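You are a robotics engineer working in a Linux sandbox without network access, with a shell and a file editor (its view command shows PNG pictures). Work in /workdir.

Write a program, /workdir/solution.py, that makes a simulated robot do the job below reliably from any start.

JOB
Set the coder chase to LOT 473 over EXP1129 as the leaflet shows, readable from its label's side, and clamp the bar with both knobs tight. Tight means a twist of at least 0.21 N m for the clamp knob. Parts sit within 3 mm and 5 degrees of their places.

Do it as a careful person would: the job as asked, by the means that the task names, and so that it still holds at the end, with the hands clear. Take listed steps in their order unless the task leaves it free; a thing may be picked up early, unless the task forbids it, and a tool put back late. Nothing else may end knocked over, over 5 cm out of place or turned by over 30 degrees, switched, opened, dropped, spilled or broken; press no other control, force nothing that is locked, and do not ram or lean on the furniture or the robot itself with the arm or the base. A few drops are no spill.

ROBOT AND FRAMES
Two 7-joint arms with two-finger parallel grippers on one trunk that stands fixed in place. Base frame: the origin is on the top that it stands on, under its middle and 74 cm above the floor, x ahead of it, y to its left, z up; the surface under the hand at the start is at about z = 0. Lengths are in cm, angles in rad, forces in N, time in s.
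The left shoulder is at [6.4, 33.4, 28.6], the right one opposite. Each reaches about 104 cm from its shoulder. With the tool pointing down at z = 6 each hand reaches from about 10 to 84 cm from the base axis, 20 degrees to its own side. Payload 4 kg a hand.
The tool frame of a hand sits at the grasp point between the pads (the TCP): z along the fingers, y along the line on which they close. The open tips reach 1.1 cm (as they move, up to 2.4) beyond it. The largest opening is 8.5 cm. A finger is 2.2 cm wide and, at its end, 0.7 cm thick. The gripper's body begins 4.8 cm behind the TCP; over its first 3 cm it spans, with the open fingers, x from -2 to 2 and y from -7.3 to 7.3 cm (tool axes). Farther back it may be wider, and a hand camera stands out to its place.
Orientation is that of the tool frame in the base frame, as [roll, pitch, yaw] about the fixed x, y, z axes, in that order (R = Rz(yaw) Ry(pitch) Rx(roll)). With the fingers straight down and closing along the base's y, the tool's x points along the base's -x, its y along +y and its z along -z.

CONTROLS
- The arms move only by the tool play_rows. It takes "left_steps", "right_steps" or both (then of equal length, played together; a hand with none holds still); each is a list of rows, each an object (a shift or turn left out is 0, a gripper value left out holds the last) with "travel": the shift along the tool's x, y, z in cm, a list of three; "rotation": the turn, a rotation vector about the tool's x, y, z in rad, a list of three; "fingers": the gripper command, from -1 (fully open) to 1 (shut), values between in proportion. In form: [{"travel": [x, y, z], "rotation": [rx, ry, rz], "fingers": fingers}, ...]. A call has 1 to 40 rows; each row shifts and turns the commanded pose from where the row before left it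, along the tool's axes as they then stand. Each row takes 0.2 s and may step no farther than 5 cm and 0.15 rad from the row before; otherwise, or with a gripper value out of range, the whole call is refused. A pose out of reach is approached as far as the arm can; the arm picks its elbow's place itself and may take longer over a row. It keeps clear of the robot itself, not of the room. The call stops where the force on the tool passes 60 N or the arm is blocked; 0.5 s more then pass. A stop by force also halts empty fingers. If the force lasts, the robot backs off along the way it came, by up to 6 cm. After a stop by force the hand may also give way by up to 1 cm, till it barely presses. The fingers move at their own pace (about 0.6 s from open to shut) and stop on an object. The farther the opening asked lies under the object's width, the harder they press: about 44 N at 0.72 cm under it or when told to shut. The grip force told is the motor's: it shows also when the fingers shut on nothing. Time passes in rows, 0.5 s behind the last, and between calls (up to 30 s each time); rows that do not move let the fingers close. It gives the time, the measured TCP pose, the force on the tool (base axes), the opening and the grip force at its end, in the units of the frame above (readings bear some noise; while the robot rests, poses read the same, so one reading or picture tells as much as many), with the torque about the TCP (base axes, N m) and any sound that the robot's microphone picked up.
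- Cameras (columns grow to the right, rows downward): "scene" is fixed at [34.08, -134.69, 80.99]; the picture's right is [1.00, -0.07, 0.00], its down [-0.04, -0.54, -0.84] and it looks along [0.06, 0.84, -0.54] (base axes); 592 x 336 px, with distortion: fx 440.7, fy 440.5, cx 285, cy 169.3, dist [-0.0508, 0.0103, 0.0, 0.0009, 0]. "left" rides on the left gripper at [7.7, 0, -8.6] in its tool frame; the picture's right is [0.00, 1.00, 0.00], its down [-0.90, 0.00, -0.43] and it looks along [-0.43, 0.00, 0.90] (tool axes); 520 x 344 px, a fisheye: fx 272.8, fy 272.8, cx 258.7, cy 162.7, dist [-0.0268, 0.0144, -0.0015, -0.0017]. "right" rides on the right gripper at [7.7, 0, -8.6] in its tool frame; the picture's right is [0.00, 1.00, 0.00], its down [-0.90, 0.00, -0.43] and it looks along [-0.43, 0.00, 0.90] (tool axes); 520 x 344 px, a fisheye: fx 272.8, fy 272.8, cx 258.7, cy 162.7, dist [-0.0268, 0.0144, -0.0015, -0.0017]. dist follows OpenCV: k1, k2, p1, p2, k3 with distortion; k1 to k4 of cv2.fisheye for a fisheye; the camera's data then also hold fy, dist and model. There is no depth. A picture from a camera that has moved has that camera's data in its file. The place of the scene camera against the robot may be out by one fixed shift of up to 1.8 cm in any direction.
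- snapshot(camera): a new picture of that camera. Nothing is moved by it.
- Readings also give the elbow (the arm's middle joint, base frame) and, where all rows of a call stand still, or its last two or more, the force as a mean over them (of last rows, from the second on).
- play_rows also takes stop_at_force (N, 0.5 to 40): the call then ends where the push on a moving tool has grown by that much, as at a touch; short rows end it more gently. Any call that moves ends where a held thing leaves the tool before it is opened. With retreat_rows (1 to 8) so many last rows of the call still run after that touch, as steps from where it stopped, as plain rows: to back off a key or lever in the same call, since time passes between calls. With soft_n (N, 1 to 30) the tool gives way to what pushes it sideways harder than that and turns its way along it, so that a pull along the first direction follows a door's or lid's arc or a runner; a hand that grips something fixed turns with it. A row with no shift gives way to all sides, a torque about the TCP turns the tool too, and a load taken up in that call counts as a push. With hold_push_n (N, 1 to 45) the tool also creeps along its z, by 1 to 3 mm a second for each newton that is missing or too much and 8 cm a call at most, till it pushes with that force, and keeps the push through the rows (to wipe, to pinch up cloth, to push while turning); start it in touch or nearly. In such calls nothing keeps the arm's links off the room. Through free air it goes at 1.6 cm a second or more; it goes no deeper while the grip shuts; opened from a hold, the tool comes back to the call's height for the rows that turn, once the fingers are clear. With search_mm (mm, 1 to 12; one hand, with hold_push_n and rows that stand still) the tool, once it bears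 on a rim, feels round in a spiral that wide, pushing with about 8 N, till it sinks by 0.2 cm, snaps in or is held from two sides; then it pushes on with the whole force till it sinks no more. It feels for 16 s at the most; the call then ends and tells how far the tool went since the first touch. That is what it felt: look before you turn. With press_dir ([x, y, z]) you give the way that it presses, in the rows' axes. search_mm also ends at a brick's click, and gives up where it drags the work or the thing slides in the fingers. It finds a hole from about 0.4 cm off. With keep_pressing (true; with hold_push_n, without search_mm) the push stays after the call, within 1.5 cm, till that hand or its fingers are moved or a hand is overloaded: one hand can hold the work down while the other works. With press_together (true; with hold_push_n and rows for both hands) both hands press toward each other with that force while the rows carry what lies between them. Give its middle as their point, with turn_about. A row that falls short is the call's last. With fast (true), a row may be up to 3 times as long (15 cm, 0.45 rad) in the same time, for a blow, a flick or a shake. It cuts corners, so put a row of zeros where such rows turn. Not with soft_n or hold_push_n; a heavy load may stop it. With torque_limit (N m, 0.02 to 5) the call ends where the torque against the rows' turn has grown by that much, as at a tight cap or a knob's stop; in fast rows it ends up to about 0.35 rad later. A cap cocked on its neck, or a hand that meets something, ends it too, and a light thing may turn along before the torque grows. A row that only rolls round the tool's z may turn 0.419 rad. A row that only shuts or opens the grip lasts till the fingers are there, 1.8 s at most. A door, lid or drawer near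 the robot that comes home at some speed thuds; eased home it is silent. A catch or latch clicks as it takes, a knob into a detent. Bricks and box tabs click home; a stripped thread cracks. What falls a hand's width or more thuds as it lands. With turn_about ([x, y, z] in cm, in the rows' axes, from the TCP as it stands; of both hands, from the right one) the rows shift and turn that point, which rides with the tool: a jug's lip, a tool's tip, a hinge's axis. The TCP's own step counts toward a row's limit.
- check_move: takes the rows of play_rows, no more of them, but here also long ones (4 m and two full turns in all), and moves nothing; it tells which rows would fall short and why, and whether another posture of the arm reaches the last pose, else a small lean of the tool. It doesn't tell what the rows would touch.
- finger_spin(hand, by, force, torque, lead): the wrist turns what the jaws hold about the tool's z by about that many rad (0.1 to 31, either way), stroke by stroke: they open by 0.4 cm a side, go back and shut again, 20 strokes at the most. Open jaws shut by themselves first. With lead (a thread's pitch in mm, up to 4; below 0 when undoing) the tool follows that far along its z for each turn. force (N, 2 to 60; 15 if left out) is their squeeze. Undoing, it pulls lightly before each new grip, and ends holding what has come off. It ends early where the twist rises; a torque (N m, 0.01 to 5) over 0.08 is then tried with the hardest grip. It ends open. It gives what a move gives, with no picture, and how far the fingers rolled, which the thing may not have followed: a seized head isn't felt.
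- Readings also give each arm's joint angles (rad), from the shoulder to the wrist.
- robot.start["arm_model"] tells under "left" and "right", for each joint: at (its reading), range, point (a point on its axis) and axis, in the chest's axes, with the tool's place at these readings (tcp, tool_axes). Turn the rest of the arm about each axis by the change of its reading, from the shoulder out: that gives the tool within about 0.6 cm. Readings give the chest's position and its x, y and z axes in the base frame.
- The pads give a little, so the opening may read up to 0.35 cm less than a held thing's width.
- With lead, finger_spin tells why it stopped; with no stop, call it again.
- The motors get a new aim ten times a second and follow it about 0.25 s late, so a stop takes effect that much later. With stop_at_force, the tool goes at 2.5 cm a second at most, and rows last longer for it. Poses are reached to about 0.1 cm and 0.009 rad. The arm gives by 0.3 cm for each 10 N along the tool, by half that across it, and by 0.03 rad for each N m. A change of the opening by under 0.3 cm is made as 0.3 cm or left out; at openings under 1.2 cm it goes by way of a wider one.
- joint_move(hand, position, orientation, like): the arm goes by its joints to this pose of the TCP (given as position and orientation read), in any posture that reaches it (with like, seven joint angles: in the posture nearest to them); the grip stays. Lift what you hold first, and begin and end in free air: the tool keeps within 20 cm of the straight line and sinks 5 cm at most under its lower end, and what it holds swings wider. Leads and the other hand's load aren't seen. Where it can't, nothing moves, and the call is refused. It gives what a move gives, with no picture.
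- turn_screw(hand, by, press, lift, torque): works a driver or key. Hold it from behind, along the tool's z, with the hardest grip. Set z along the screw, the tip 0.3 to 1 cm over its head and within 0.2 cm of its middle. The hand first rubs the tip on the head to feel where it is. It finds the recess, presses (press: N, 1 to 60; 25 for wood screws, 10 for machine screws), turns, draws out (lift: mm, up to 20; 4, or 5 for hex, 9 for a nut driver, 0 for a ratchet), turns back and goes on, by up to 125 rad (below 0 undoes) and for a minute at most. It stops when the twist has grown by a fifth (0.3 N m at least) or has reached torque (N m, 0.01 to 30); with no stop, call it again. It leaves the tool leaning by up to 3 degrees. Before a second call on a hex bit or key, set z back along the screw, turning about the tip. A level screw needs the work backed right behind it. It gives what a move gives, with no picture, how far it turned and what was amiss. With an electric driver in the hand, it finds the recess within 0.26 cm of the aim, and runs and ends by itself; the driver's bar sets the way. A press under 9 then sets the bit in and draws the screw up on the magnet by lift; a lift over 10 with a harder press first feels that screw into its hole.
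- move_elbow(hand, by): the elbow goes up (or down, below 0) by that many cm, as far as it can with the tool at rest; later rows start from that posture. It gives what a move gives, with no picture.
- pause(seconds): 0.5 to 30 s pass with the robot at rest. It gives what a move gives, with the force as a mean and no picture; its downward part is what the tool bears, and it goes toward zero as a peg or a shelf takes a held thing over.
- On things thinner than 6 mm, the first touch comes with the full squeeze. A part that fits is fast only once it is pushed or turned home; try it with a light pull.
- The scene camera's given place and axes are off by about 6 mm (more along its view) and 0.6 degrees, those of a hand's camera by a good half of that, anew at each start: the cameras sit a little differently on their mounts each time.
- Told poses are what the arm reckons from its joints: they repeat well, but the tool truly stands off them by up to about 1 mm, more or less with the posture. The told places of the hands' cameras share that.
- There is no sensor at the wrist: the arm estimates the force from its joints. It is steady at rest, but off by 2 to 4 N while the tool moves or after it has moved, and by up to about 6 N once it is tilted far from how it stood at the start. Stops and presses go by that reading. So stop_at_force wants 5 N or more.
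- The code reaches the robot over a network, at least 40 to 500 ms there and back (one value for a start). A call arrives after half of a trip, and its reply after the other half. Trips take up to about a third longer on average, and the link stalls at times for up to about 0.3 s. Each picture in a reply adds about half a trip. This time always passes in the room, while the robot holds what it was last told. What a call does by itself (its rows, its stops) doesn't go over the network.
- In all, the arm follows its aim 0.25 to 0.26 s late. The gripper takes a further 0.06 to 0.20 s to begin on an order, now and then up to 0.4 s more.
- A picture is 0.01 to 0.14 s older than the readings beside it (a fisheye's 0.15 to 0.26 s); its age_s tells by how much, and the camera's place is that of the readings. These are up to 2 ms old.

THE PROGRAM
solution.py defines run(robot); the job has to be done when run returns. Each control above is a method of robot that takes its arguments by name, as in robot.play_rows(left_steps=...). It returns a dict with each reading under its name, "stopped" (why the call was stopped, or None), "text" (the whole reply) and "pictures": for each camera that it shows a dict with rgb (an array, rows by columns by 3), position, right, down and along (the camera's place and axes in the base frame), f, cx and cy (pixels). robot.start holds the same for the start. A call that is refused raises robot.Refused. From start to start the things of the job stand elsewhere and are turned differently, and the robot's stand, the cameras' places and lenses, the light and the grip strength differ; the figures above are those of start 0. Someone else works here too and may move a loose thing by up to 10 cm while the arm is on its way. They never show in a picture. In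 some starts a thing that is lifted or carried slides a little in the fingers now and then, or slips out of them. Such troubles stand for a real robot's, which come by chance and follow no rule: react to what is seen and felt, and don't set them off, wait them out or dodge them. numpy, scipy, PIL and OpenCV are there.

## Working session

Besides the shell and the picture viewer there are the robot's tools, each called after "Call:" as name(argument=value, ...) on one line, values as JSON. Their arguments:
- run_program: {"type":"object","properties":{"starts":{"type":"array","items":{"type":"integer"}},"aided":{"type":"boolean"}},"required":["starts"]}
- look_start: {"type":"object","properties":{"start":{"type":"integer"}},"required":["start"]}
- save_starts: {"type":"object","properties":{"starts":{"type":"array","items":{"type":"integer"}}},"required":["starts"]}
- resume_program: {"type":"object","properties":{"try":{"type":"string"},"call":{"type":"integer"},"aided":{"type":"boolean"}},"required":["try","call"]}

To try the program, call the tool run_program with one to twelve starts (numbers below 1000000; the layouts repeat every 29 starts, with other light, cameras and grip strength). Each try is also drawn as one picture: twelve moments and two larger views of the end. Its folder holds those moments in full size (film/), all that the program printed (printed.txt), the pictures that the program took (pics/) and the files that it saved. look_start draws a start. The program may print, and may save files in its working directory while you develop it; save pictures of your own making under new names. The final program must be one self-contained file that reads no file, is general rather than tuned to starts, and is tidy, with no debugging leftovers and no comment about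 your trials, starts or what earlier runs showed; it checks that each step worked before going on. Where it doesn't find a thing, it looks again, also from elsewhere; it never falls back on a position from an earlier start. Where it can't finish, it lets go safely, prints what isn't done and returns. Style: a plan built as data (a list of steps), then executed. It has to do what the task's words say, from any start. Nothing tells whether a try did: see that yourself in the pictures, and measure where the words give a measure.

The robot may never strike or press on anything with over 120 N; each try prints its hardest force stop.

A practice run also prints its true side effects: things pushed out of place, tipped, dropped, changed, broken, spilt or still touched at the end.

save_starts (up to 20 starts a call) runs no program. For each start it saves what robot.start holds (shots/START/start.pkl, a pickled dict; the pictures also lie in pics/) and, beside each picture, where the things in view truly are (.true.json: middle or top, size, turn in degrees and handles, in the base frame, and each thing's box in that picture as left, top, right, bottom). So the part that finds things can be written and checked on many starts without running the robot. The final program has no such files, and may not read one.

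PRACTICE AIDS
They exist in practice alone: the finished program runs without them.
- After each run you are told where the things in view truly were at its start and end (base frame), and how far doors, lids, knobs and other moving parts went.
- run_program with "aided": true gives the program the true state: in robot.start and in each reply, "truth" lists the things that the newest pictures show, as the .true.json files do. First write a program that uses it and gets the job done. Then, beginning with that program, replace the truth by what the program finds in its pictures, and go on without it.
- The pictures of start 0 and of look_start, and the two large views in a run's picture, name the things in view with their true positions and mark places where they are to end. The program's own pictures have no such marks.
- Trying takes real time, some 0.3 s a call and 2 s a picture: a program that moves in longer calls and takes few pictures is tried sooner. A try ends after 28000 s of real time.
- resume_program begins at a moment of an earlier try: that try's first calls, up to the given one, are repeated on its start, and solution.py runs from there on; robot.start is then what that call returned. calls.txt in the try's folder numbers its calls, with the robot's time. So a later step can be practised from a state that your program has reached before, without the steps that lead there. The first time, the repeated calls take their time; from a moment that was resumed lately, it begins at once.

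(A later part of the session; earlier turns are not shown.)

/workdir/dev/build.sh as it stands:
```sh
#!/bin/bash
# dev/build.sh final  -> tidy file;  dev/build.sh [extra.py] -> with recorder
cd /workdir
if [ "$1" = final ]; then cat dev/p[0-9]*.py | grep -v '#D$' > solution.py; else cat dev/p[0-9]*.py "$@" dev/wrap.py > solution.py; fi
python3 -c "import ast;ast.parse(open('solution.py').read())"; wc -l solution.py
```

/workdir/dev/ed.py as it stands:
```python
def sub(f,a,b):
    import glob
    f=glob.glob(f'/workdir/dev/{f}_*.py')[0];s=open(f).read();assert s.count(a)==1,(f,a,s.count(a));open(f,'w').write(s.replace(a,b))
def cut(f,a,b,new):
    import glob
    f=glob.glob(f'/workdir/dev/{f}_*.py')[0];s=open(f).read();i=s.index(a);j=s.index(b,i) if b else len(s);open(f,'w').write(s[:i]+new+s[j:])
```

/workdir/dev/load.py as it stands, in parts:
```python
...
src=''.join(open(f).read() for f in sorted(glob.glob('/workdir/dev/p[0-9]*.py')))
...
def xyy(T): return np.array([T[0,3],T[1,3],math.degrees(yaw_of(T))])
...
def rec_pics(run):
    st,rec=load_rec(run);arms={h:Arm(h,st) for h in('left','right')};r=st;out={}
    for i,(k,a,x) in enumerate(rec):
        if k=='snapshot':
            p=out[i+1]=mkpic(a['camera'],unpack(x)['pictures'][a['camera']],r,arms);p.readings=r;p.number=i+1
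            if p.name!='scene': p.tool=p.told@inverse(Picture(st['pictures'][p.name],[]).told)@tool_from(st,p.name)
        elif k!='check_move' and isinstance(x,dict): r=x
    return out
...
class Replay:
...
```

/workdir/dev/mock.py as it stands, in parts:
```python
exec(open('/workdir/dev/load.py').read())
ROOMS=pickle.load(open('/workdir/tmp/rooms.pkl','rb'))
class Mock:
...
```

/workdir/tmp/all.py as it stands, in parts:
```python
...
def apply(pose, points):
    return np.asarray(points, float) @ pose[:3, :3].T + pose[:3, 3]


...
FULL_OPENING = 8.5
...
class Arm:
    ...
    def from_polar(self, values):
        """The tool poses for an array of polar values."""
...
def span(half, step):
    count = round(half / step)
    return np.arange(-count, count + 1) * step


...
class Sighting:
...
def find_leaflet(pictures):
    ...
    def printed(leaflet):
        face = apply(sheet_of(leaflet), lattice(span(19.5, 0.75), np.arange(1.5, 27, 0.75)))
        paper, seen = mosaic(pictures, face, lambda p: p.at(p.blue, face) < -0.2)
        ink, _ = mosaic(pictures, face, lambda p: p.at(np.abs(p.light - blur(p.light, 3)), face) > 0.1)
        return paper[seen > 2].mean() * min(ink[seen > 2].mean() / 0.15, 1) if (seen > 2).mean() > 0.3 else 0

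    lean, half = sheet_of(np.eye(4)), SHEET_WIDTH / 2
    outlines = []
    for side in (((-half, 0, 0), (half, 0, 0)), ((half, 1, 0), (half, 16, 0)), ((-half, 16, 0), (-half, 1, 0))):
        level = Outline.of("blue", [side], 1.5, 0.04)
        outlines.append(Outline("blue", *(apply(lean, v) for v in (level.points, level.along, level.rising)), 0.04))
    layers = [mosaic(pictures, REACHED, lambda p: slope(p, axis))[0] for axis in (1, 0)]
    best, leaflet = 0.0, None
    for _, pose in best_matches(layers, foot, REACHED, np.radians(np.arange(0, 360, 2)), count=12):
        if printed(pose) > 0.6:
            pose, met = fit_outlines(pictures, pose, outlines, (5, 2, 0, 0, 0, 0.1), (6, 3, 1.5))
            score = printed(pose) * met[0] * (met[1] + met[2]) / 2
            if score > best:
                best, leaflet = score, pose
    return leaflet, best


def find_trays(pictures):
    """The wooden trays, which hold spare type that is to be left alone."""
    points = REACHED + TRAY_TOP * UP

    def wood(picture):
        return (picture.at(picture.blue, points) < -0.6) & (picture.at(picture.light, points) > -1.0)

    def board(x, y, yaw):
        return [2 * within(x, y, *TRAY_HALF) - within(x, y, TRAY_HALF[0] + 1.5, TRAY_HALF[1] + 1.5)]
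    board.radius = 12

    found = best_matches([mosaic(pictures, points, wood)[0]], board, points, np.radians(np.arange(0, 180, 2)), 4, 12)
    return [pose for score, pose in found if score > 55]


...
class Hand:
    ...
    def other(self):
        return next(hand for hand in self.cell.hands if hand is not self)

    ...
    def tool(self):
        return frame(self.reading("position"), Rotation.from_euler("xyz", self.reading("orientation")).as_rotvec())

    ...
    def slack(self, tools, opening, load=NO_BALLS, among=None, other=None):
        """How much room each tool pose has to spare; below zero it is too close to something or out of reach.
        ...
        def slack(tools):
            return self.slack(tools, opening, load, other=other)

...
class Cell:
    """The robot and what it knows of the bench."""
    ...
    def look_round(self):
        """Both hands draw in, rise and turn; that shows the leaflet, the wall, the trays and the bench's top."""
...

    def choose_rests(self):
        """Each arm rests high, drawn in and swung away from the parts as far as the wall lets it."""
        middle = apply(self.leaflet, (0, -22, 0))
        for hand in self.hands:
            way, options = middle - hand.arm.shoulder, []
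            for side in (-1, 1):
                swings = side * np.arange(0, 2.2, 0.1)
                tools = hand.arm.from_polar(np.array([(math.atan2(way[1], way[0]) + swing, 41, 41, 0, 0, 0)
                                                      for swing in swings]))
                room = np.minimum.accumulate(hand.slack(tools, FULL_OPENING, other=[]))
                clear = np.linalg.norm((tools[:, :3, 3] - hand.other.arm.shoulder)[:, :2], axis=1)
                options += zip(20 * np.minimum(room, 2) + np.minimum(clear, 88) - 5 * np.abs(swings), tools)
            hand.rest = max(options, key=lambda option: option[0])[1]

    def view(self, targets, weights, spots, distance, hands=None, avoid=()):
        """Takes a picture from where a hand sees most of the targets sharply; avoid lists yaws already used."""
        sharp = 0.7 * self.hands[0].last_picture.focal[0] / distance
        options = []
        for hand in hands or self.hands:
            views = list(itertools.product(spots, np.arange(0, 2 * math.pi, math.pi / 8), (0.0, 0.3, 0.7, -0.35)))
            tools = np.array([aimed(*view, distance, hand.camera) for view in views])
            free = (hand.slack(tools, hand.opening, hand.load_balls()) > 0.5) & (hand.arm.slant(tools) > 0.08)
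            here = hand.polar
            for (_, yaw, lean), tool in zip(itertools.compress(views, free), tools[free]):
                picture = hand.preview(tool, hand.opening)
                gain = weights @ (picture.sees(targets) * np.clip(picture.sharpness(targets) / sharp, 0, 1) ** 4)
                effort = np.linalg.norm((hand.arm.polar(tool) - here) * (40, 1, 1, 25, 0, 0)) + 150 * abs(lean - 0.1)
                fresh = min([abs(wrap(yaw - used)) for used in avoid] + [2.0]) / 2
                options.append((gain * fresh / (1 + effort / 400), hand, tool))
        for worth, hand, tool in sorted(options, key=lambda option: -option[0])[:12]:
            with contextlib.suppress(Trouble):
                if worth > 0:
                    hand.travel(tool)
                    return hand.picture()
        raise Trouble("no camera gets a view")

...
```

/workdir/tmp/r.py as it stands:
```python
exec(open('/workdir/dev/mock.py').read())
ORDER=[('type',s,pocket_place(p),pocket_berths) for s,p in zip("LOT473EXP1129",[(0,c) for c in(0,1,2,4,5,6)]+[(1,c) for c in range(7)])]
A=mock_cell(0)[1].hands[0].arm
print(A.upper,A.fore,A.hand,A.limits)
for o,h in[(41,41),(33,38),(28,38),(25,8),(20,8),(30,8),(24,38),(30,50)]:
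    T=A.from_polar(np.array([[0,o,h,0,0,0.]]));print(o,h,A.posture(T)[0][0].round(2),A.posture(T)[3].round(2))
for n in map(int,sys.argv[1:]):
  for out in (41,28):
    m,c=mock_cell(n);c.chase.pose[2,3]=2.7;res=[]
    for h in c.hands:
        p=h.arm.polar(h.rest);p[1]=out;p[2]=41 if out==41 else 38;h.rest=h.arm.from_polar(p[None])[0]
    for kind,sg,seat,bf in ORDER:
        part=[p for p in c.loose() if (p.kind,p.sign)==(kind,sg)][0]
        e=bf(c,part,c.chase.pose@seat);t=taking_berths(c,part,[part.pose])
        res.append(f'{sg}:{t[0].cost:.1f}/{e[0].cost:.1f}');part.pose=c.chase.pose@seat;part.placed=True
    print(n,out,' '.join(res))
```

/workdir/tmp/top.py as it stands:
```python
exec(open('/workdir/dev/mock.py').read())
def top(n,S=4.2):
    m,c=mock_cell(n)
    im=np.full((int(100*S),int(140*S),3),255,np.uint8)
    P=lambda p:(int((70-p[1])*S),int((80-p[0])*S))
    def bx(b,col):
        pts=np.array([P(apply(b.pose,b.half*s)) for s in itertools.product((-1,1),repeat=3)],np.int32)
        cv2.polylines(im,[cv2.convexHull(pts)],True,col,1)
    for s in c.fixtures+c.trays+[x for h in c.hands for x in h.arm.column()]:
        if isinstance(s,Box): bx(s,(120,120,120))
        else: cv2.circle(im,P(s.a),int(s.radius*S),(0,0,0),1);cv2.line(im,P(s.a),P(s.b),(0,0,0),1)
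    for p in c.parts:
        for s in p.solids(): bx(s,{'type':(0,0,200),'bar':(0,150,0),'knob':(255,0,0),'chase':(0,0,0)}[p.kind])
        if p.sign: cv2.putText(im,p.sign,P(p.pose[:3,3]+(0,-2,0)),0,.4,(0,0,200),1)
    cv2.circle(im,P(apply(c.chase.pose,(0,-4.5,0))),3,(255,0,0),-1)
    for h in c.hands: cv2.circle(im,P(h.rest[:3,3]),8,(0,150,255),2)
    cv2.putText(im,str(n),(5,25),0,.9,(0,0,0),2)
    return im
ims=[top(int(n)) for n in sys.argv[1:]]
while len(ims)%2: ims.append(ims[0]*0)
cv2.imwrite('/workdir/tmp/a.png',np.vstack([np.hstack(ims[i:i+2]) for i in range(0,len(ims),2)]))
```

```bash
cd /workdir; cat > tmp/e.py <<'E'
exec(open('/workdir/dev/ed.py').read())
cut('p7','    def choose_rests','    def view','''    def choose_rests(self):
        """Each arm rests high up and swung away from the other one as far as the wall lets it."""
        middle = apply(self.leaflet, (0, -22, 0))
        for hand in self.hands:
            way, swings = middle - hand.arm.shoulder, span(2.2, 0.05)
            tools = hand.arm.from_polar(np.array([(math.atan2(way[1], way[0]) + swing, 41, 41, 0, 0, 0)
                                                  for swing in swings]))
            room = hand.slack(tools, FULL_OPENING, other=[])
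            clear = np.linalg.norm(tools[:, :2, 3] - hand.other.arm.shoulder[:2], axis=1)
            hand.rest = tools[np.argmax(20 * np.minimum(room, 2) + clear - 8 * np.abs(swings))]

''')
E
python3 tmp/e.py; sed -i 's/for out in (41,28):/for out in (41,):/' tmp/r.py; python3 tmp/r.py 18 13 24 10 14 5 21 | tail -7; python3 tmp/top.py 18 24 1 14
```

```text
18 41 L:0.0/0.0 O:0.0/0.0 T:0.0/0.0 4:0.0/0.8 7:0.0/1.1 3:0.0/0.8 E:0.0/0.0 X:0.0/0.0 P:0.0/0.0 1:1.3/0.0 1:0.0/0.2 2:0.0/0.4 9:0.4/0.0
13 41 L:1.1/0.0 O:0.0/0.0 T:0.0/0.0 4:0.0/0.0 7:0.0/0.0 3:1.5/0.0 E:0.0/0.0 X:1.5/0.0 P:0.0/0.0 1:0.0/0.0 1:0.8/0.0 2:1.8/0.0 9:0.0/0.0
24 41 L:0.0/5.4 O:0.0/6.8 T:0.0/6.8 4:0.1/0.8 7:0.0/0.0 3:1.8/0.0 E:0.0/0.0 X:0.0/0.0 P:0.0/0.0 1:0.0/0.0 1:0.8/0.0 2:0.0/0.0 9:0.0/0.0
10 41 L:0.0/0.0 O:0.0/0.0 T:0.0/0.3 4:0.0/0.0 7:0.0/0.0 3:0.5/0.0 E:0.0/0.0 X:0.0/0.0 P:0.0/0.0 1:0.5/0.0 1:0.0/0.0 2:0.0/0.0 9:0.0/0.0
14 41 L:0.0/0.0 O:0.0/0.0 T:0.0/0.0 4:0.0/0.8 7:0.0/0.8 3:0.0/0.8 E:0.0/0.0 X:0.0/0.0 P:0.0/0.0 1:0.0/0.0 1:0.0/0.0 2:0.0/5.4 9:0.0/5.4
5 41 L:0.0/0.0 O:0.0/0.0 T:0.0/0.0 4:0.0/0.0 7:0.0/0.0 3:1.8/0.0 E:0.0/0.0 X:0.5/0.0 P:0.0/0.0 1:0.0/0.6 1:0.0/0.7 2:0.0/0.2 9:0.5/0.0
21 41 L:0.0/0.0 O:0.2/0.0 T:0.0/0.0 4:0.4/0.0 7:0.0/0.0 3:0.0/0.0 E:2.1/0.0 X:0.0/0.0 P:0.0/0.0 1:0.0/0.0 1:1.1/0.0 2:1.5/0.0 9:0.0/0.0
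```

View /workdir/tmp/a.png

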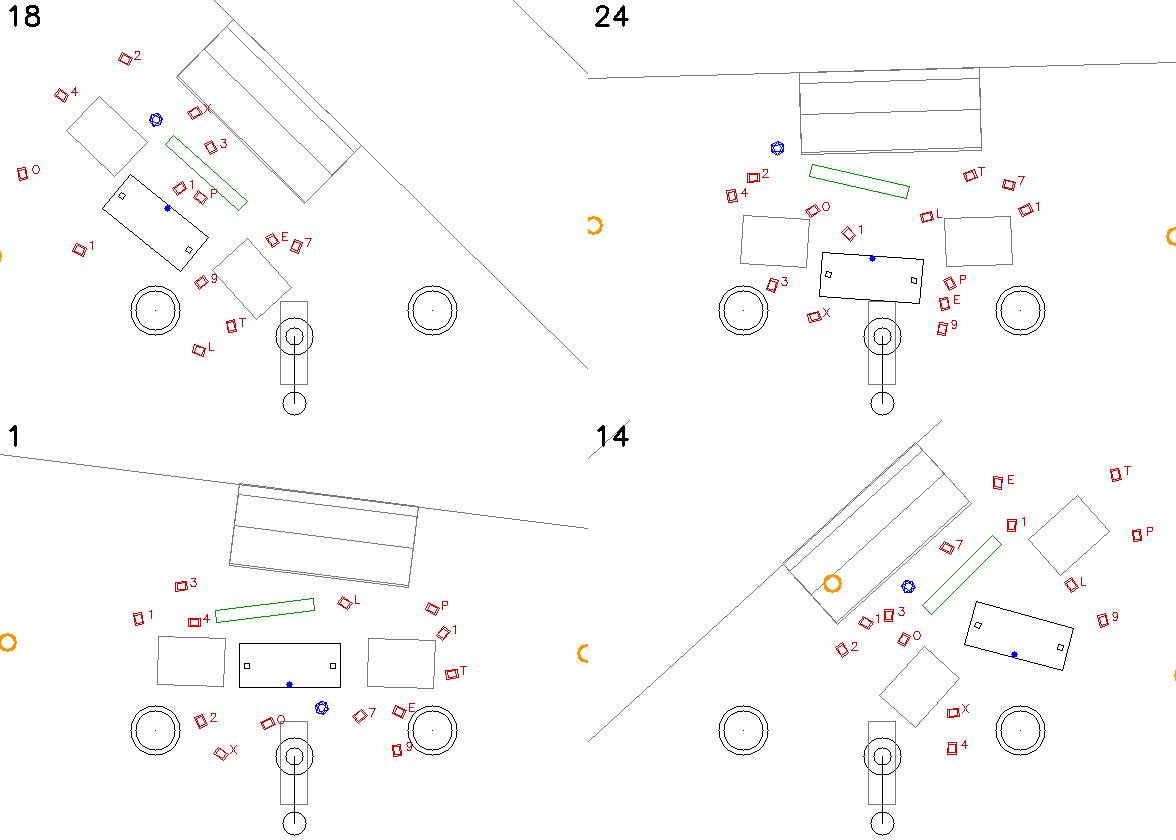

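```bash
cd /workdir; (python3 tmp/m.py all $(seq 0 14) > tmp/o1 2>&1 &  python3 tmp/m.py all $(seq 15 28) > tmp/o2 2>&1; wait); cat tmp/o1 tmp/o2 | sed -E 's/[A-Z0-9]:[lr]L[09] //g'
```

```text
0 7:lL0>rL9 3:rs0>rL0 bar:rL0(21) knob:rL0(75) turn:rL0(52,0.0) knob:rL0(54) turn:rL0(38,0.0) 23s rows 197s
1 O:rs18>rL0 T:ls45>lL0 E:ls18 2:rL28>rL0 9:lL18>lL0 bar:lL0(24) knob:lL14(78) turn:lL0(51,0.0) knob:lL14(80) turn:lL0(55,0.0) 33s rows 198s
2 3:lL18>rL0 X:rL18 bar:rL0(16) knob:rL0(79) turn:rL0(59,0.0) knob:rL0(53) turn:rL0(34,0.0) 20s rows 153s
3 T:rL18 bar:rL0(23) knob:rL0(73) turn:rL0(50,0.1) knob:rL0(54) turn:rL0(34,0.0) 18s rows 181s
4 4:ls18 3:lL0>rL0 9:lL18>rL0 bar:rL0(16) knob:rL0(75) turn:rL0(53,0.0) knob:rL0(50) turn:rL0(34,0.0) 22s rows 218s
5 L:rs18 3:ls37>lL0 E:rL18 X:lL0>lL0 2:rL0>rL0 bar:lL0(13) knob:lL0(13) turn:lL0(7,0.9) knob:rL0(53) turn:rL0(37,0.0) 23s rows 223s
6 4:ls9 3:lL9>rL0 bar:rL0(23) knob:lL0(73) turn:lL0(50,0.0) knob:lL14(54) turn:rL0(34,0.3) 20s rows 159s
7 3:rL37>rL0 bar:rL0(21) knob:rL0(72) turn:rL0(50,0.0) knob:rL0(54) turn:rL0(34,0.0) 21s rows 201s
8 O:rL28>rL0 2:rL18 bar:rL0(22) knob:lL0(72) turn:lL0(50,0.0) knob:lL14(54) turn:rL0(34,0.3) 23s rows 180s
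9 L:ls9 O:rL37>rL0 T:rL45>rL0 1:lL32>lL0 bar:lL0(24) knob:rL0(75) turn:rL0(49,0.0) knob:rL0(85) turn:rL0(62,0.0) 28s rows 220s
10 7:rL0>lL0 3:lL0>lL0 bar:lL0(18) knob:rL0(55) turn:rL0(35,0.0) knob:lL0(31) turn:lL0(17,0.0) 19s rows 216s
11 L:ls18 3:ls0>lL0 bar:rL0(24) knob:rL0(74) turn:rL0(49,0.1) knob:rL0(55) turn:rL0(36,0.0) 22s rows 200s
12 O:rL18 P:rL18 1:rs0>rL0 bar:rL0(24) knob:rL0(77) turn:rL0(52,0.0) knob:rL0(80) turn:rL0(53,0.0) 23s rows 201s
13 L: !!no free way for the left hand T: !!no free way for the left hand 7: !!no free way for the left hand 3:lL28>lL0 E:ls18^ X:lL28>lL0 P: !!no free way for the left hand 1: !!no free way for the left hand 2:ls37>lL0 bar:lL0(19) knob:lL37>(58)lL0(58) turn:lL0(37,0.0) knob:lL37>(53) !!no free way for the left hand turn:rL0(31,0.3) 74s rows 111s
14 4:ls9 P:rL0>lL0 1:rL0>lL0 2:lL9^ 9:lL37^ bar:lL0(11) knob:lL0(74) turn:lL0(50,0.0) knob:lL14(21) turn:rL14(4,1.6) 19s rows 203s
15 2:ls37>rL0 bar:rL0(23) knob:lL0(73) turn:lL0(50,0.0) knob:lL14(54) turn:rL0(34,0.3) 19s rows 202s
16 L:rL9>rL0 O: !!no free way for the right hand 4: !!no free way for the right hand 3: !!no free way for the right hand E: !!no free way for the right hand X: !!no free way for the right hand 1: !!no free way for the right hand 2: !!no free way for the right hand 9:rs37>rL0 bar:rL0(20) knob: !!no free way for the right hand turn:lL0(36,0.3) knob: !!no free way for the right hand turn:rL0(33,0.0) 57s rows 73s
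17 O:ls45>lL0 2:lL28>rL0 bar:rL0(16) knob:rL0(75) turn:rL0(54,0.0) knob:rL0(49) turn:rL0(34,0.0) 22s rows 193s
18 O: !!no free way for the right hand 4: !!no free way for the right hand 7: !!no free way for the right hand 3: !!no free way for the right hand 1: !!no free way for the right hand 2: !!no free way for the right hand 9:rL0> !!no free way for the right hand bar:rL0(9) knob:rL14(39) turn:rL0(21,0.0) knob: !!no free way for the right hand turn:lL0(23,0.3) 47s rows 101s
19 3:rs18>rL0 1:lL18>lL0 bar:rL0(24) knob:rL0(81) turn:rL0(55,0.0) knob:rL0(57) turn:rL0(35,0.0) 22s rows 170s
20 2:lL9>rL0 bar:rL0(23) knob:rL0(72) turn:rL0(50,0.1) knob:rL0(54) turn:rL0(34,0.0) 22s rows 172s
21 L: !!no free way for the right hand O: !!no free way for the right hand T: !!no free way for the right hand 4: !!no free way for the right hand 7: !!no free way for the right hand E: !!no free way for the right hand X: !!no free way for the right hand 1: !!no free way for the right hand 1: !!no free way for the right hand 2:rs9>rL0 bar:rL0(21) knob: !!no free way for the right hand turn:lL0(34,0.3) knob: !!no free way for the right hand turn:rL0(44,0.0) 63s rows 50s
22 X:ls0>lL0 2:ls37>rL0 bar:rL0(22) knob:lL0(74) turn:lL0(51,0.0) knob:lL14(54) turn:rL0(34,0.3) 22s rows 199s
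23 2:ls0>lL0 9:lL0>rL9 bar:rL0(24) knob:lL14(74) turn:lL0(51,0.0) knob:lL14(54) turn:rL0(34,0.3) 23s rows 198s
24 L:rs9^ O:rs9^ T:rs9^ 4:rs9 3:rs37>rL0 bar:lL0(6) knob:lL0(66) turn:lL0(23,0.0) knob:rL0(59) turn:rL0(37,0.0) 19s rows 199s
25 2:ls0>lL0 bar:rL0(24) knob:lL0(71) turn:lL0(49,0.0) knob:rL0(55) turn:rL0(34,0.0) 19s rows 207s
26 bar:rL0(23) knob:lL0(72) turn:lL0(52,0.0) knob:lL14(54) turn:rL0(34,0.3) 19s rows 223s
27 1:ls45>lL0 bar:rL0(24) knob:rL0(76) turn:rL0(52,0.0) knob:rL0(55) turn:rL0(36,0.0) 22s rows 176s
28 L:rs37> !!no free way for the right hand O: !!no free way for the right hand 4: !!no free way for the right hand 3: !!no free way for the right hand 1: !!no free way for the right hand 2: !!no free way for the right hand bar:rL0(19) knob: !!no free way for the right hand turn:lL0(31,0.3) knob:rL0(57) turn:rL0(36,0.0) 49s rows 72s
```

```bash
cd /workdir; cat > tmp/e.py <<'E'
exec(open('/workdir/dev/ed.py').read())
cut('p7','    def choose_rests','    def view','''    def choose_rests(self):
        """Each arm rests high up and swung away from the other one as far as the wall lets it."""
        for hand in self.hands:
            tools = hand.arm.from_polar(np.array([(bearing, 41, 41, 0, 0, 0) for bearing in span(1.2, 0.05)]))
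            room = hand.slack(tools, FULL_OPENING, other=[])
            clear = np.linalg.norm(tools[:, :3, 3] - hand.other.arm.shoulder, axis=1)
            hand.rest = tools[np.argmax(50 * np.minimum(room, 2) + clear)]

''')
E
python3 tmp/e.py; (python3 tmp/m.py all 13 16 18 > tmp/o1 2>&1 &  python3 tmp/m.py all 21 28 24 > tmp/o2 2>&1; wait); cat tmp/o1 tmp/o2 | sed -E 's/[A-Z0-9]:[lr]L[09] //g'; dev/build.sh
```

```text
13 L:rs18 3:lL28>lL0 E:ls18^ X:lL28>lL0 P:rL18 1:rL18 2:ls37>lL0 bar:lL0(19) knob:lL37>(58)lL0(58) turn:lL0(37,0.0) knob:lL37>(53)rL0(53) turn:rL0(31,0.0) 57s rows 216s
16 L:rL9>rL0 1:lL0>rL18 2:lL0>rL0 9:rs37>rL0 bar:rL0(20) knob:lL0(55) turn:lL0(36,0.0) knob:lL14(52) turn:rL0(33,0.3) 26s rows 211s
18 O:lL0>rL0 1:lL18 9:rL0>lL9 bar:rL0(9) knob:rL14(39) turn:rL0(21,0.0) knob:lL0(41) turn:lL0(23,0.0) 26s rows 264s
21 E:lL18>lL0 1:ls9>lL0 2:rL28>rL0 bar:rL0(21) knob:lL0(51) turn:lL0(34,0.0) knob:lL0(69) turn:rL0(44,0.3) 26s rows 184s
28 L:rs37>lL0 1:lL0>rL18 2:lL0>rL18 bar:rL0(19) knob:lL0(53) turn:lL0(31,0.0) knob:rL0(57) turn:rL0(35,0.0) 23s rows 178s
24 L:rs9^ O:rs9^ T:rs9^ 4:rs9 3:rs37>rL0 bar:lL0(6) knob:lL0(66) turn:lL0(23,0.0) knob:rL0(59) turn:rL0(37,0.0) 21s rows 203s
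1932 solution.py
```

Call:
run_program(starts=[21,13,24,14])

```text
start 21: the program ran to its end; ended at 1370 s after 775 calls; force stops 0; side effects: none; picture: runs/019_start21/film.png
truly, at the start (base frame, cm): coder chase middle [33.2, 29.0, 3.4], turned -133.0 degrees; letter l type block middle [36.0, 12.6, 1.9], turned -131.0 degrees; letter o type block middle [21.8, 54.6, 1.9], turned 17.0 degrees; letter t type block middle [31.1, 6.5, 1.9], turned 70.0 degrees; four type block middle [28.7, 45.7, 1.9], turned 18.0 degrees; seven type block middle [11.0, -9.1, 1.9], turned -37.0 degrees; three type block middle [47.3, 23.4, 1.9], turned -130.0 degrees; letter e type block middle [7.0, -5.2, 1.9], turned 97.0 degrees; letter x type block middle [59.5, 35.9, 1.9], turned -51.0 degrees; letter p type block middle [1.0, 17.1, 1.9], turned 169.0 degrees; one type block middle [49.7, 63.0, 1.9], turned -167.0 degrees; one type block middle [27.1, 41.4, 1.9], turned -134.0 degrees; two type block middle [16.7, 29.9, 1.9], turned 135.0 degrees; nine type block middle [28.2, 2.7, 1.9], turned 27.0 degrees; clamp bar middle [37.6, 21.0, 0.5], turned -134.0 degrees; clamp knob middle [55.2, 55.9, 1.0], turned 52.0 degrees
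truly, at the end (base frame, cm): coder chase middle [33.2, 29.0, 3.4], turned -133.0 degrees; letter l type block middle [39.7, 32.2, 2.3], turned -133.0 degrees; letter o type block middle [38.2, 30.5, 2.3], turned -134.0 degrees; letter t type block middle [36.6, 28.8, 2.3], turned -133.0 degrees; four type block middle [33.6, 25.5, 2.3], turned -133.0 degrees; seven type block middle [32.1, 23.9, 2.3], turned -133.0 degrees; three type block middle [30.5, 22.2, 2.3], turned -132.0 degrees; letter e type block middle [35.9, 35.7, 2.3], turned -133.0 degrees; letter x type block middle [34.4, 34.0, 2.3], turned -133.0 degrees; letter p type block middle [32.8, 32.4, 2.3], turned -133.0 degrees; one type block middle [29.7, 29.1, 2.3], turned -132.0 degrees; one type block middle [31.3, 30.8, 2.3], turned -134.0 degrees; two type block middle [28.2, 27.5, 2.3], turned -133.0 degrees; nine type block middle [26.7, 25.8, 2.3], turned -133.0 degrees; clamp bar middle [33.2, 29.0, 4.7], turned -133.0 degrees; clamp knob middle [53.0, 31.1, 1.0], turned 97.0 degrees
put a knob on the left stud: the knob does not sit on its stud
put a knob on the left stud: the knob does not go into its place
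put a knob on the left stud: the knob does not go into its place
put a knob on the left stud: the knob does not go into its place
put a knob on the left stud: the knob does not go into its place
put a knob on the left stud: the knob does not go into its place
put a knob on the left stud: the knob does not go into its place
put a knob on the left stud: the knob does not go into its place
Not done: put a knob on the left stud; put a knob on the right stud; tighten the left knob; tighten the right knob; clear the hands

start 13: the program crashed; ended at 31 s after 19 calls; force stops 0; side effects: none; picture: runs/019_start13/film.png
truly, at the start (base frame, cm): coder chase middle [28.3, -24.6, 3.4], turned -46.0 degrees; letter l type block middle [22.4, -43.1, 1.9], turned -119.0 degrees; letter o type block middle [25.4, -7.7, 1.9], turned 87.0 degrees; letter t type block middle [25.9, -54.2, 1.9], turned 91.0 degrees; four type block middle [13.2, 3.0, 1.9], turned 15.0 degrees; seven type block middle [54.3, -36.0, 1.9], turned 65.0 degrees; three type block middle [4.9, -22.1, 1.9], turned -151.0 degrees; letter e type block middle [34.6, -41.5, 1.9], turned -13.0 degrees; letter x type block middle [-0.9, -25.0, 1.9], turned -106.0 degrees; letter p type block middle [54.4, -28.2, 1.9], turned -21.0 degrees; one type block middle [20.2, -4.5, 1.9], turned 34.0 degrees; one type block middle [27.3, -38.0, 1.9], turned 41.0 degrees; two type block middle [17.4, -33.9, 1.9], turned 174.0 degrees; nine type block middle [47.2, -21.3, 1.9], turned 24.0 degrees; clamp bar middle [37.1, -20.1, 0.5], turned -42.0 degrees; clamp knob middle [10.0, -24.7, 1.0], turned 93.0 degrees
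truly, at the end (base frame, cm): coder chase middle [28.3, -24.6, 3.4], turned -46.0 degrees; letter l type block middle [22.4, -43.1, 1.9], turned -119.0 degrees; letter o type block middle [25.4, -7.7, 1.9], turned 87.0 degrees; letter t type block middle [25.9, -54.2, 1.9], turned 91.0 degrees; four type block middle [13.2, 3.0, 1.9], turned 15.0 degrees; seven type block middle [54.3, -36.0, 1.9], turned 65.0 degrees; three type block middle [4.9, -22.1, 1.9], turned -151.0 degrees; letter e type block middle [34.6, -41.5, 1.9], turned -13.0 degrees; letter x type block middle [-0.9, -25.0, 1.9], turned -106.0 degrees; letter p type block middle [54.4, -28.2, 1.9], turned -21.0 degrees; one type block middle [20.2, -4.5, 1.9], turned 34.0 degrees; one type block middle [27.3, -38.0, 1.9], turned 41.0 degrees; two type block middle [17.4, -33.9, 1.9], turned 174.0 degrees; nine type block middle [47.2, -21.3, 1.9], turned 24.0 degrees; clamp bar middle [37.1, -20.1, 0.5], turned -42.0 degrees; clamp knob middle [10.0, -24.7, 1.0], turned 93.0 degrees
find the parts: the leaflet is not in sight
Traceback (most recent call last):
  File "solution.py", line 1929, in run
    try: _run(r)
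         ~~~~^^^
  File "solution.py", line 1865, in run
    if not attempt(cell, *step):
           ~~~~~~~^^^^^^^^^^^^^
  File "solution.py", line 1852, in attempt
    recover(cell)
    ~~~~~~~^^^^^^
  File "solution.py", line 1711, in recover
    if cell.leaflet is not None and not cell.search(lambda: cell.chase in cell.parts, cell.last_seen.get("chase")):
                                        ~~~~~~~~~~~^^^^^^^^^^^^^^^^^^^^^^^^^^^^^^^^^^^^^^^^^^^^^^^^^^^^^^^^^^^^^^^
  File "solution.py", line 1325, in search
    on_top = cv2.morphologyEx(self.top.astype(np.uint8), cv2.MORPH_CLOSE, np.ones((41, 41), np.uint8))
                              ^^^^^^^^^^^^^^^
AttributeError: 'NoneType' object has no attribute 'astype'

start 24: the program ran to its end; ended at 1289 s after 743 calls; force stops 0; side effects: none; picture: runs/019_start24/film.png
truly, at the start (base frame, cm): coder chase middle [13.9, 2.6, 3.4], turned 86.0 degrees; letter l type block middle [28.3, -10.7, 1.9], turned 14.0 degrees; letter o type block middle [29.8, 16.4, 1.9], turned 35.0 degrees; letter t type block middle [38.2, -21.0, 1.9], turned 21.0 degrees; four type block middle [33.3, 35.7, 1.9], turned -81.0 degrees; seven type block middle [36.0, -30.2, 1.9], turned -13.0 degrees; three type block middle [12.1, 26.1, 1.9], turned -109.0 degrees; letter e type block middle [7.7, -14.9, 1.9], turned 101.0 degrees; letter x type block middle [4.6, 16.1, 1.9], turned -165.0 degrees; letter p type block middle [12.5, -16.2, 1.9], turned -61.0 degrees; one type block middle [24.3, 7.9, 1.9], turned -45.0 degrees; one type block middle [30.0, -34.3, 1.9], turned 27.0 degrees; two type block middle [37.7, 30.6, 1.9], turned -178.0 degrees; nine type block middle [1.7, -14.4, 1.9],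 turned -97.0 degrees; clamp bar middle [36.8, 5.4, 0.5], turned 77.0 degrees; clamp knob middle [44.7, 24.9, 1.0], turned -149.0 degrees
truly, at the end (base frame, cm): coder chase middle [13.9, 2.6, 3.4], turned 86.0 degrees; letter l type block middle [10.9, -4.0, 2.3], turned 87.0 degrees; letter o type block middle [11.1, -1.7, 2.3], turned 86.0 degrees; letter t type block middle [11.2, 0.5, 2.3], turned 86.0 degrees; four type block middle [11.5, 5.1, 2.3], turned 86.0 degrees; seven type block middle [11.6, 7.3, 2.3], turned 86.0 degrees; three type block middle [11.7, 9.6, 2.3], turned 87.0 degrees; letter e type block middle [16.1, -4.3, 2.3], turned 86.0 degrees; letter x type block middle [16.2, -2.0, 2.3], turned 86.0 degrees; letter p type block middle [16.3, 0.2, 2.3], turned 86.0 degrees; one type block middle [16.5, 2.5, 2.3], turned 86.0 degrees; one type block middle [16.7, 4.7, 2.3], turned 86.0 degrees; two type block middle [16.8, 7.0, 2.3], turned 86.0 degrees; nine type block middle [16.9, 9.2, 2.3], turned 86.0 degrees; clamp bar middle [13.9, 2.6, 4.7], turned 86.0 degrees; clamp knob middle [13.3, -7.6, 6.9], turned 132.0 degrees
set T in line 1: the type T was not gripped
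set T in line 1: the type T is not where it was
put a knob on the left stud: the knob does not sit on its stud
put a knob on the left stud: the knob does not go into its place
put a knob on the left stud: the knob does not go into its place
put a knob on the left stud: the knob does not go into its place
put a knob on the left stud: the knob does not go into its place
put a knob on the left stud: the knob does not go into its place
put a knob on the left stud: the knob does not go into its place
put a knob on the left stud: the knob does not go into its place
Not done: put a knob on the left stud; put a knob on the right stud; tighten the left knob; tighten the right knob; clear the hands

start 14: the program ran to its end; ended at 840 s after 512 calls; force stops 0; side effects: cc knob1 is still touched; picture: runs/019_start14/film.png
truly, at the start (base frame, cm): coder chase middle [28.5, -32.7, 3.4], turned -105.0 degrees; letter l type block middle [40.7, -45.1, 1.9], turned 126.0 degrees; letter o type block middle [27.7, -5.2, 1.9], turned 59.0 degrees; letter t type block middle [67.0, -55.7, 1.9], turned -79.0 degrees; four type block middle [1.8, -16.7, 1.9], turned -91.0 degrees; seven type block middle [49.5, -15.5, 1.9], turned -30.0 degrees; three type block middle [33.4, -1.6, 1.9], turned 89.0 degrees; letter e type block middle [65.0, -27.6, 1.9], turned 88.0 degrees; letter x type block middle [10.3, -17.0, 1.9], turned 5.0 degrees; letter p type block middle [52.5, -60.7, 1.9], turned -84.0 degrees; one type block middle [31.7, 3.8, 1.9], turned 148.0 degrees; one type block middle [54.9, -30.9, 1.9], turned -93.0 degrees; two type block middle [25.2, 9.5, 1.9], turned 126.0 degrees; nine type block middle [32.3, -52.7, 1.9], turned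 -74.0 degrees; clamp bar middle [43.0, -19.1, 0.5], turned 135.0 degrees; clamp knob middle [40.3, -6.3, 1.0], turned 173.0 degrees
truly, at the end (base frame, cm): coder chase middle [28.5, -32.7, 3.4], turned -106.0 degrees; letter l type block middle [32.8, -26.9, 2.3], turned -106.0 degrees; letter o type block middle [32.2, -29.1, 2.3], turned -106.0 degrees; letter t type block middle [31.6, -31.2, 2.3], turned -106.0 degrees; four type block middle [30.4, -35.5, 2.3], turned -106.0 degrees; seven type block middle [29.7, -37.7, 2.3], turned -105.0 degrees; three type block middle [29.2, -39.9, 2.3], turned -106.0 degrees; letter e type block middle [27.7, -25.5, 2.3], turned -106.0 degrees; letter x type block middle [27.1, -27.7, 2.3], turned -106.0 degrees; letter p type block middle [26.5, -29.8, 2.3], turned -106.0 degrees; one type block middle [25.3, -34.2, 2.3], turned -106.0 degrees; two type block middle [24.8, -36.3, 2.3], turned -106.0 degrees; nine type block middle [24.1, -38.5, 2.3], turned -105.0 degrees; clamp bar middle [28.5, -32.6, 4.7], turned -106.0 degrees; clamp knob middle [31.2, -22.9, 6.9], turned -138.0 degrees; clamp knob middle [20.8, -71.1, 37.2], turned -141.0 degrees
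put a knob on the left stud: the knob does not sit on its stud
put a knob on the left stud: the knob does not go into its place
put a knob on the left stud: there is no room to put the knob down
put a knob on the left stud: there is no room to put the knob down
put a knob on the left stud: there is no room to put the knob down
put a knob on the left stud: there is no room to put the knob down
put a knob on the left stud: there is no room to put the knob down
put a knob on the left stud: there is no room to put the knob down
Not done: put a knob on the left stud; put a knob on the right stud; tighten the left knob; tighten the right knob; clear the hands
```

```bash
cd /workdir; for r in 21 24 14; do echo == $r; grep -n -A14 "^===== 15" runs/019_start$r/log.txt | grep -v posture | cut -c1-170; grep -B3 -m1 "does not sit" runs/019_start$r/log.txt; done; ls runs/019_start21/pics | tail -3
```

```text
== 21
399:===== 15 put a knob on the left stud 668.7 call 438
402-# 443 snap left
403-take left the knob [0.05, -0.036, 0.0, 0.0, 0.0, -0.0] [44.217, 18.216, 1.9, 60.0] 0.833 5.0 [0.0, 0.0, 1.132, 180.0, 0.0, 0.0]
404-feel [-0.036, -0.01, 0.002, -0.378, 0.001, -0.218] [1.1, 0.7, 2.6]
405-gripped 3.07 43.8
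406-# 448 snap left
407-  fit knob  0.958
408-held [-0.031, -0.01, -0.0, 0.456, -0.014, -0.199]
410-# 453 snap left
411-  fit knob  0.875
412-load [0.0, -0.0, 0.002, -0.0, -0.0, -0.0]
413-chase fit [-0.035, 0.025, 0.003, 0.002, 0.005, -0.029] [0.0, 0.971, 0.833]
  fit knob  0.417
seated [0.017, -0.013, 0.364, -0.004, 0.001, -0.0] False
forget the knob [40.113, 36.447, 7.85, 76.692]
TROUBLE the knob does not sit on its stud
== 24
377:===== 15 put a knob on the left stud 617.1 call 409
379-# 412 snap left
380-take left the knob [0.045, 0.014, 0.0, 0.0, 0.0, 0.0] [44.693, 24.916, 1.9, 0.0] 0.75 5.0 [0.0, 0.0, 1.132, 180.0, 0.0, 0.0]
381-feel [-0.033, 0.066, 0.032, -0.206, 0.172, -0.114] [-0.3, 0.7, -0.1]
382-gripped 3.0 30.1
383-# 417 snap left
384-  fit knob  1.0
385-held [-0.007, -0.116, 0.042, 0.112, 0.26, 0.302]
387-# 422 move_elbow {'hand': 'left', 'by': 15}  636.1
388-# 423 snap left
389-  fit knob  0.792
390-load [-0.0, 0.0, -0.195, -0.0, -0.0, 0.0]
391-chase fit [0.141, -0.074, -0.001, -0.001, -0.003, -0.054] [0.0, 0.969, 1.0]
  fit knob  0.542
seated [-0.022, 0.064, -0.183, -0.004, 0.004, -0.0] False
forget the knob [13.116, -7.531, 7.836, -64.1]
TROUBLE the knob does not sit on its stud
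== 14
393:===== 15 put a knob on the left stud 690.1 call 439
395-# 442 snap left
396-take left the knob [-0.118, 0.099, 0.0, 0.0, 0.0, 0.0] [40.425, -6.446, 1.9, 30.0] 0.708 5.0 [0.0, 0.0, 1.132, 180.0, 0.0, 0.0]
397-feel [0.042, 0.017, 0.082, -0.091, 0.286, -0.023] [0.2, -1.0, 2.9]
398-gripped 2.94 23.0
399-# 447 snap left
400-  fit knob  0.875
401-held [-0.122, -0.064, 0.067, -0.056, 0.363, 0.101]
403-# 452 snap left
404-  fit knob  0.875
405-load [0.0, 0.0, -0.292, -0.0, 0.0, 0.0]
406-chase fit [0.079, -0.055, 0.0, -0.0, -0.001, 0.126] [0.556, 1.0, 0.0]
407-feel [-0.112, -0.036, -0.181, 0.054, -0.195, -0.136] [-2.5, 3.3, 4.3]
  fit knob  0.542
seated [0.012, -0.014, -0.013, 0.008, 0.005, -0.0] False
forget the knob [31.17, -22.962, 7.873, 14.139]
TROUBLE the knob does not sit on its stud
814_left.png
826_left.json
826_left.png
```

```bash
cd /workdir; cat > tmp/a.py <<'E'
exec(open('/workdir/dev/load.py').read())
import re
ims=[]
for r in('019_start21','019_start24','019_start14','018_start5'):
    L=open(f'/workdir/runs/{r}/log.txt').read().split('\n')
    i=[k for k,l in enumerate(L) if l.startswith('===== 15')][0]
    j=[k for k,l in enumerate(L) if k>i and l.startswith('seated')][0]
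    n=int(L[j-2].split()[1]);print(L[j-2:j+1])
    P=rec_pics(r);p=P[n];print(p.eye,p.tool[:3,3])
    im=p.rgb[...,::-1].astype(np.uint8);cv2.imwrite(f'/workdir/tmp/k{r}.png',im)
    a=cv2.resize(im[90:230,190:330],None,fx=2.2,fy=2.2,interpolation=cv2.INTER_CUBIC)
    b=cv2.resize(cv2.cvtColor(np.clip(128+p.blue[90:230,190:330]*150,0,255).astype(np.uint8),cv2.COLOR_GRAY2BGR),None,fx=2.2,fy=2.2,interpolation=cv2.INTER_CUBIC)
    ims.append(np.vstack([a,b]))
cv2.imwrite('/workdir/tmp/a.png',np.hstack(ims))
E
python3 tmp/a.py
```

```text
['# 460 snap left', '  fit knob  0.417', 'seated [0.017, -0.013, 0.364, -0.004, 0.001, -0.0] False']
[41.76 44.13 25.58] [40.09 36.6  17.01]
['# 431 snap left', '  fit knob  0.542', 'seated [-0.022, 0.064, -0.183, -0.004, 0.004, -0.0] False']
[ 16.48 -14.16  25.86] [13.23 -7.31 17.1 ]
['# 459 snap left', '  fit knob  0.542', 'seated [0.012, -0.014, -0.013, 0.008, 0.005, -0.0] False']
[ 38.93 -21.12  25.71] [ 31.44 -23.01  17.1 ]
['# 511 snap left', '  fit knob  0.75', 'seated [0.046, -0.022, 0.048, 0.0, 0.002, -0.0] True']
[ 16.41 -32.04  27.26] [ 20.1  -28.16  17.03]
```

View /workdir/tmp/a.png

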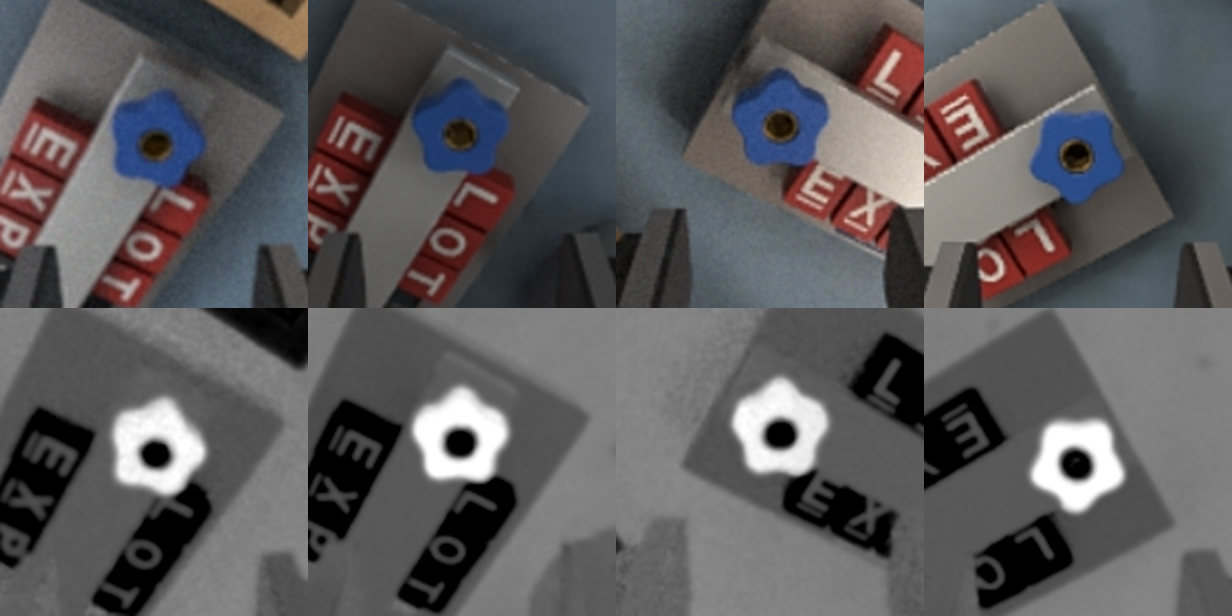

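```bash
cd /workdir; cat > tmp/a.py <<'E'
exec(open('/workdir/dev/load.py').read())
R=Replay('019_start13');c=Cell(R)
import builtins
_fl=find_leaflet
def find_leaflet(p):
    global PICS;PICS=p;return _fl(p)
try: c.look_round()
except (Trouble,End) as e: print(e)
pickle.dump([(p.rgb.astype(np.uint8)) for p in PICS],open('/workdir/tmp/o1','wb'))
print(_fl(PICS))
ims=[cv2.resize(p.rgb[...,::-1].astype(np.uint8),(400,264)) for p in PICS]+[np.zeros((264,400,3),np.uint8)]
cv2.imwrite('/workdir/tmp/a.png',np.vstack([np.hstack(ims[i:i+3]) for i in(0,3,6)]))
print([(round(float(p.tint),2),round(float(p.level),2)) for p in PICS])
E
python3 tmp/a.py
```

```text
posture left [0.354, 0.049, -0.283] [0.626, 0.04, 0.0] 1.118
posture right [-0.326, 0.035, 0.365] [-0.67, 0.043, -0.0] 0.03
the leaflet is not in sight
(array([[-0.67, -0.74,  0.  , 66.81],
       [ 0.74, -0.67,  0.  ,  2.07],
       [ 0.  ,  0.  ,  1.  ,  0.  ],
       [ 0.  ,  0.  ,  0.  ,  1.  ]]), np.float64(0.002973752573707743))
[(0.23, 4.58), (0.23, 4.58), (0.21, 4.74), (0.21, 4.65), (0.19, 4.79), (0.23, 4.7), (0.23, 4.79), (0.21, 4.78)]
```

View /workdir/tmp/a.png

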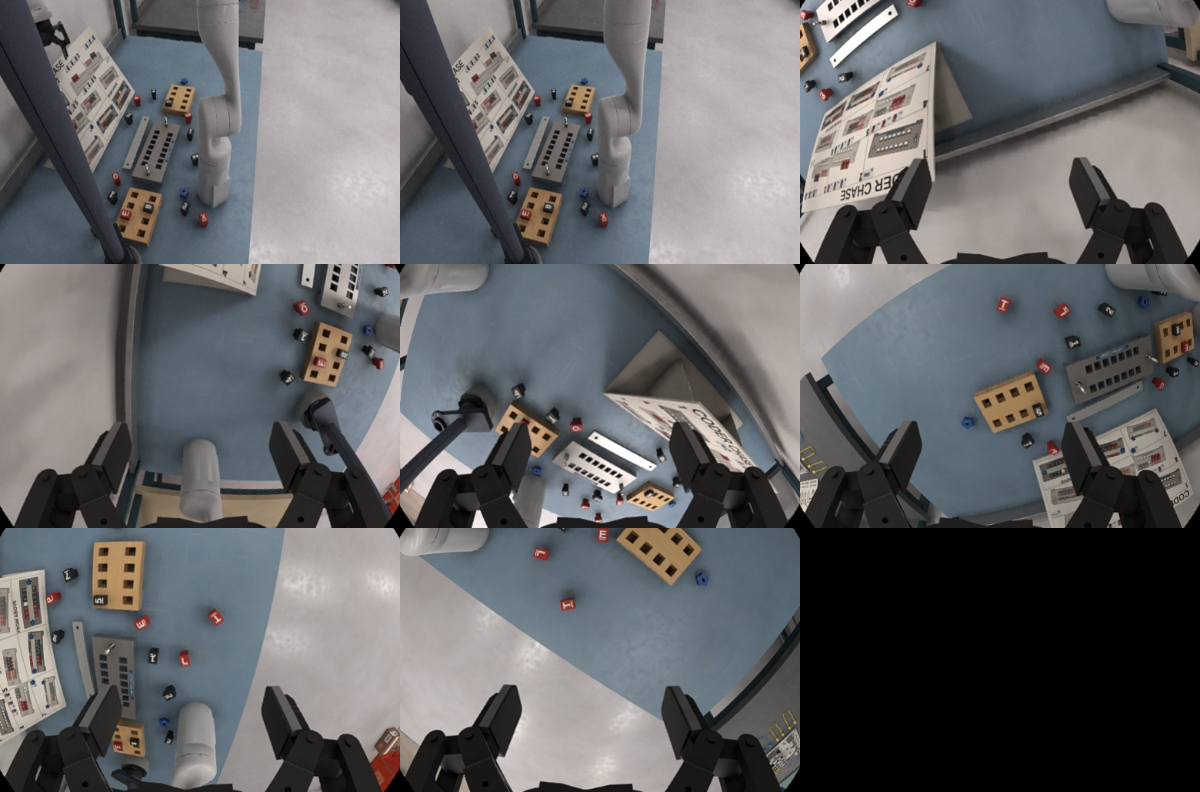

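```bash
cd /workdir; cat > tmp/a.py <<'E'
exec(open('/workdir/dev/load.py').read())
import inspect
R=Replay('019_start13');c=Cell(R)
s=src[src.index('def find_leaflet'):src.index('def find_trays')]
s=s.replace("        if printed(pose) > 0.6:","        print(round(_),xyy(pose),round(printed(pose),2))\n        if printed(pose) > 0.6:").replace("            if score > best:","            print('    ->',xyy(pose),met,printed(pose))\n            if score > best:").replace("    best, leaflet = 0.0, None","    best, leaflet = 0.0, None;cv2.imwrite('/workdir/tmp/a.png',cv2.resize(np.clip(np.hypot(*layers)*4000,0,255),None,fx=2.5,fy=2.5))")
exec(s)
try: c.look_round()
except (Trouble,End) as e: print(e)
print(xyy(pickle.load(open('/workdir/tmp/rooms.pkl','rb'))[13][0]))
E
python3 tmp/a.py
```

```text
posture left [0.354, 0.049, -0.283] [0.626, 0.04, 0.0] 1.118
posture right [-0.326, 0.035, 0.365] [-0.67, 0.043, -0.0] 0.03
4 [ 24.5  48.5 -48. ] 0.02
4 [ 30.5  39.  134. ] 0.63
    -> [ 30.59  38.74 134.36] [0.   0.19 0.  ] 0.6250178142300966
4 [ 20.5  53.  -50. ] 0.09
3 [ 39.5  33.  -48. ] 0.03
3 [ 50.5  23.  -40. ] 0.04
3 [ 44.   28.5 -42. ] 0.04
3 [ 60.  13. -42.] 0.04
3 [ 62.5   6.5 132. ] 0.7
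    -> [ 61.9    8.09 133.  ] [0.04 0.   0.14] 0.6942590059691607
3 [ 55.   18.5 -40. ] 0.03
3 [ 16.5  58.  -52. ] 0.09
3 [ 49.  17. -42.] 0.32
3 [ 67.   2. 132.] 0.71
    -> [ 66.81   2.07 131.96] [0.04 0.07 0.15] 0.7040298776127599
the leaflet is not in sight
[ 47.44 -16.33 -44.5 ][ WARN:0@1.670] global loadsave.cpp:1063 imwrite_ Unsupported depth image for selected encoder is fallbacked to CV_8U.
```

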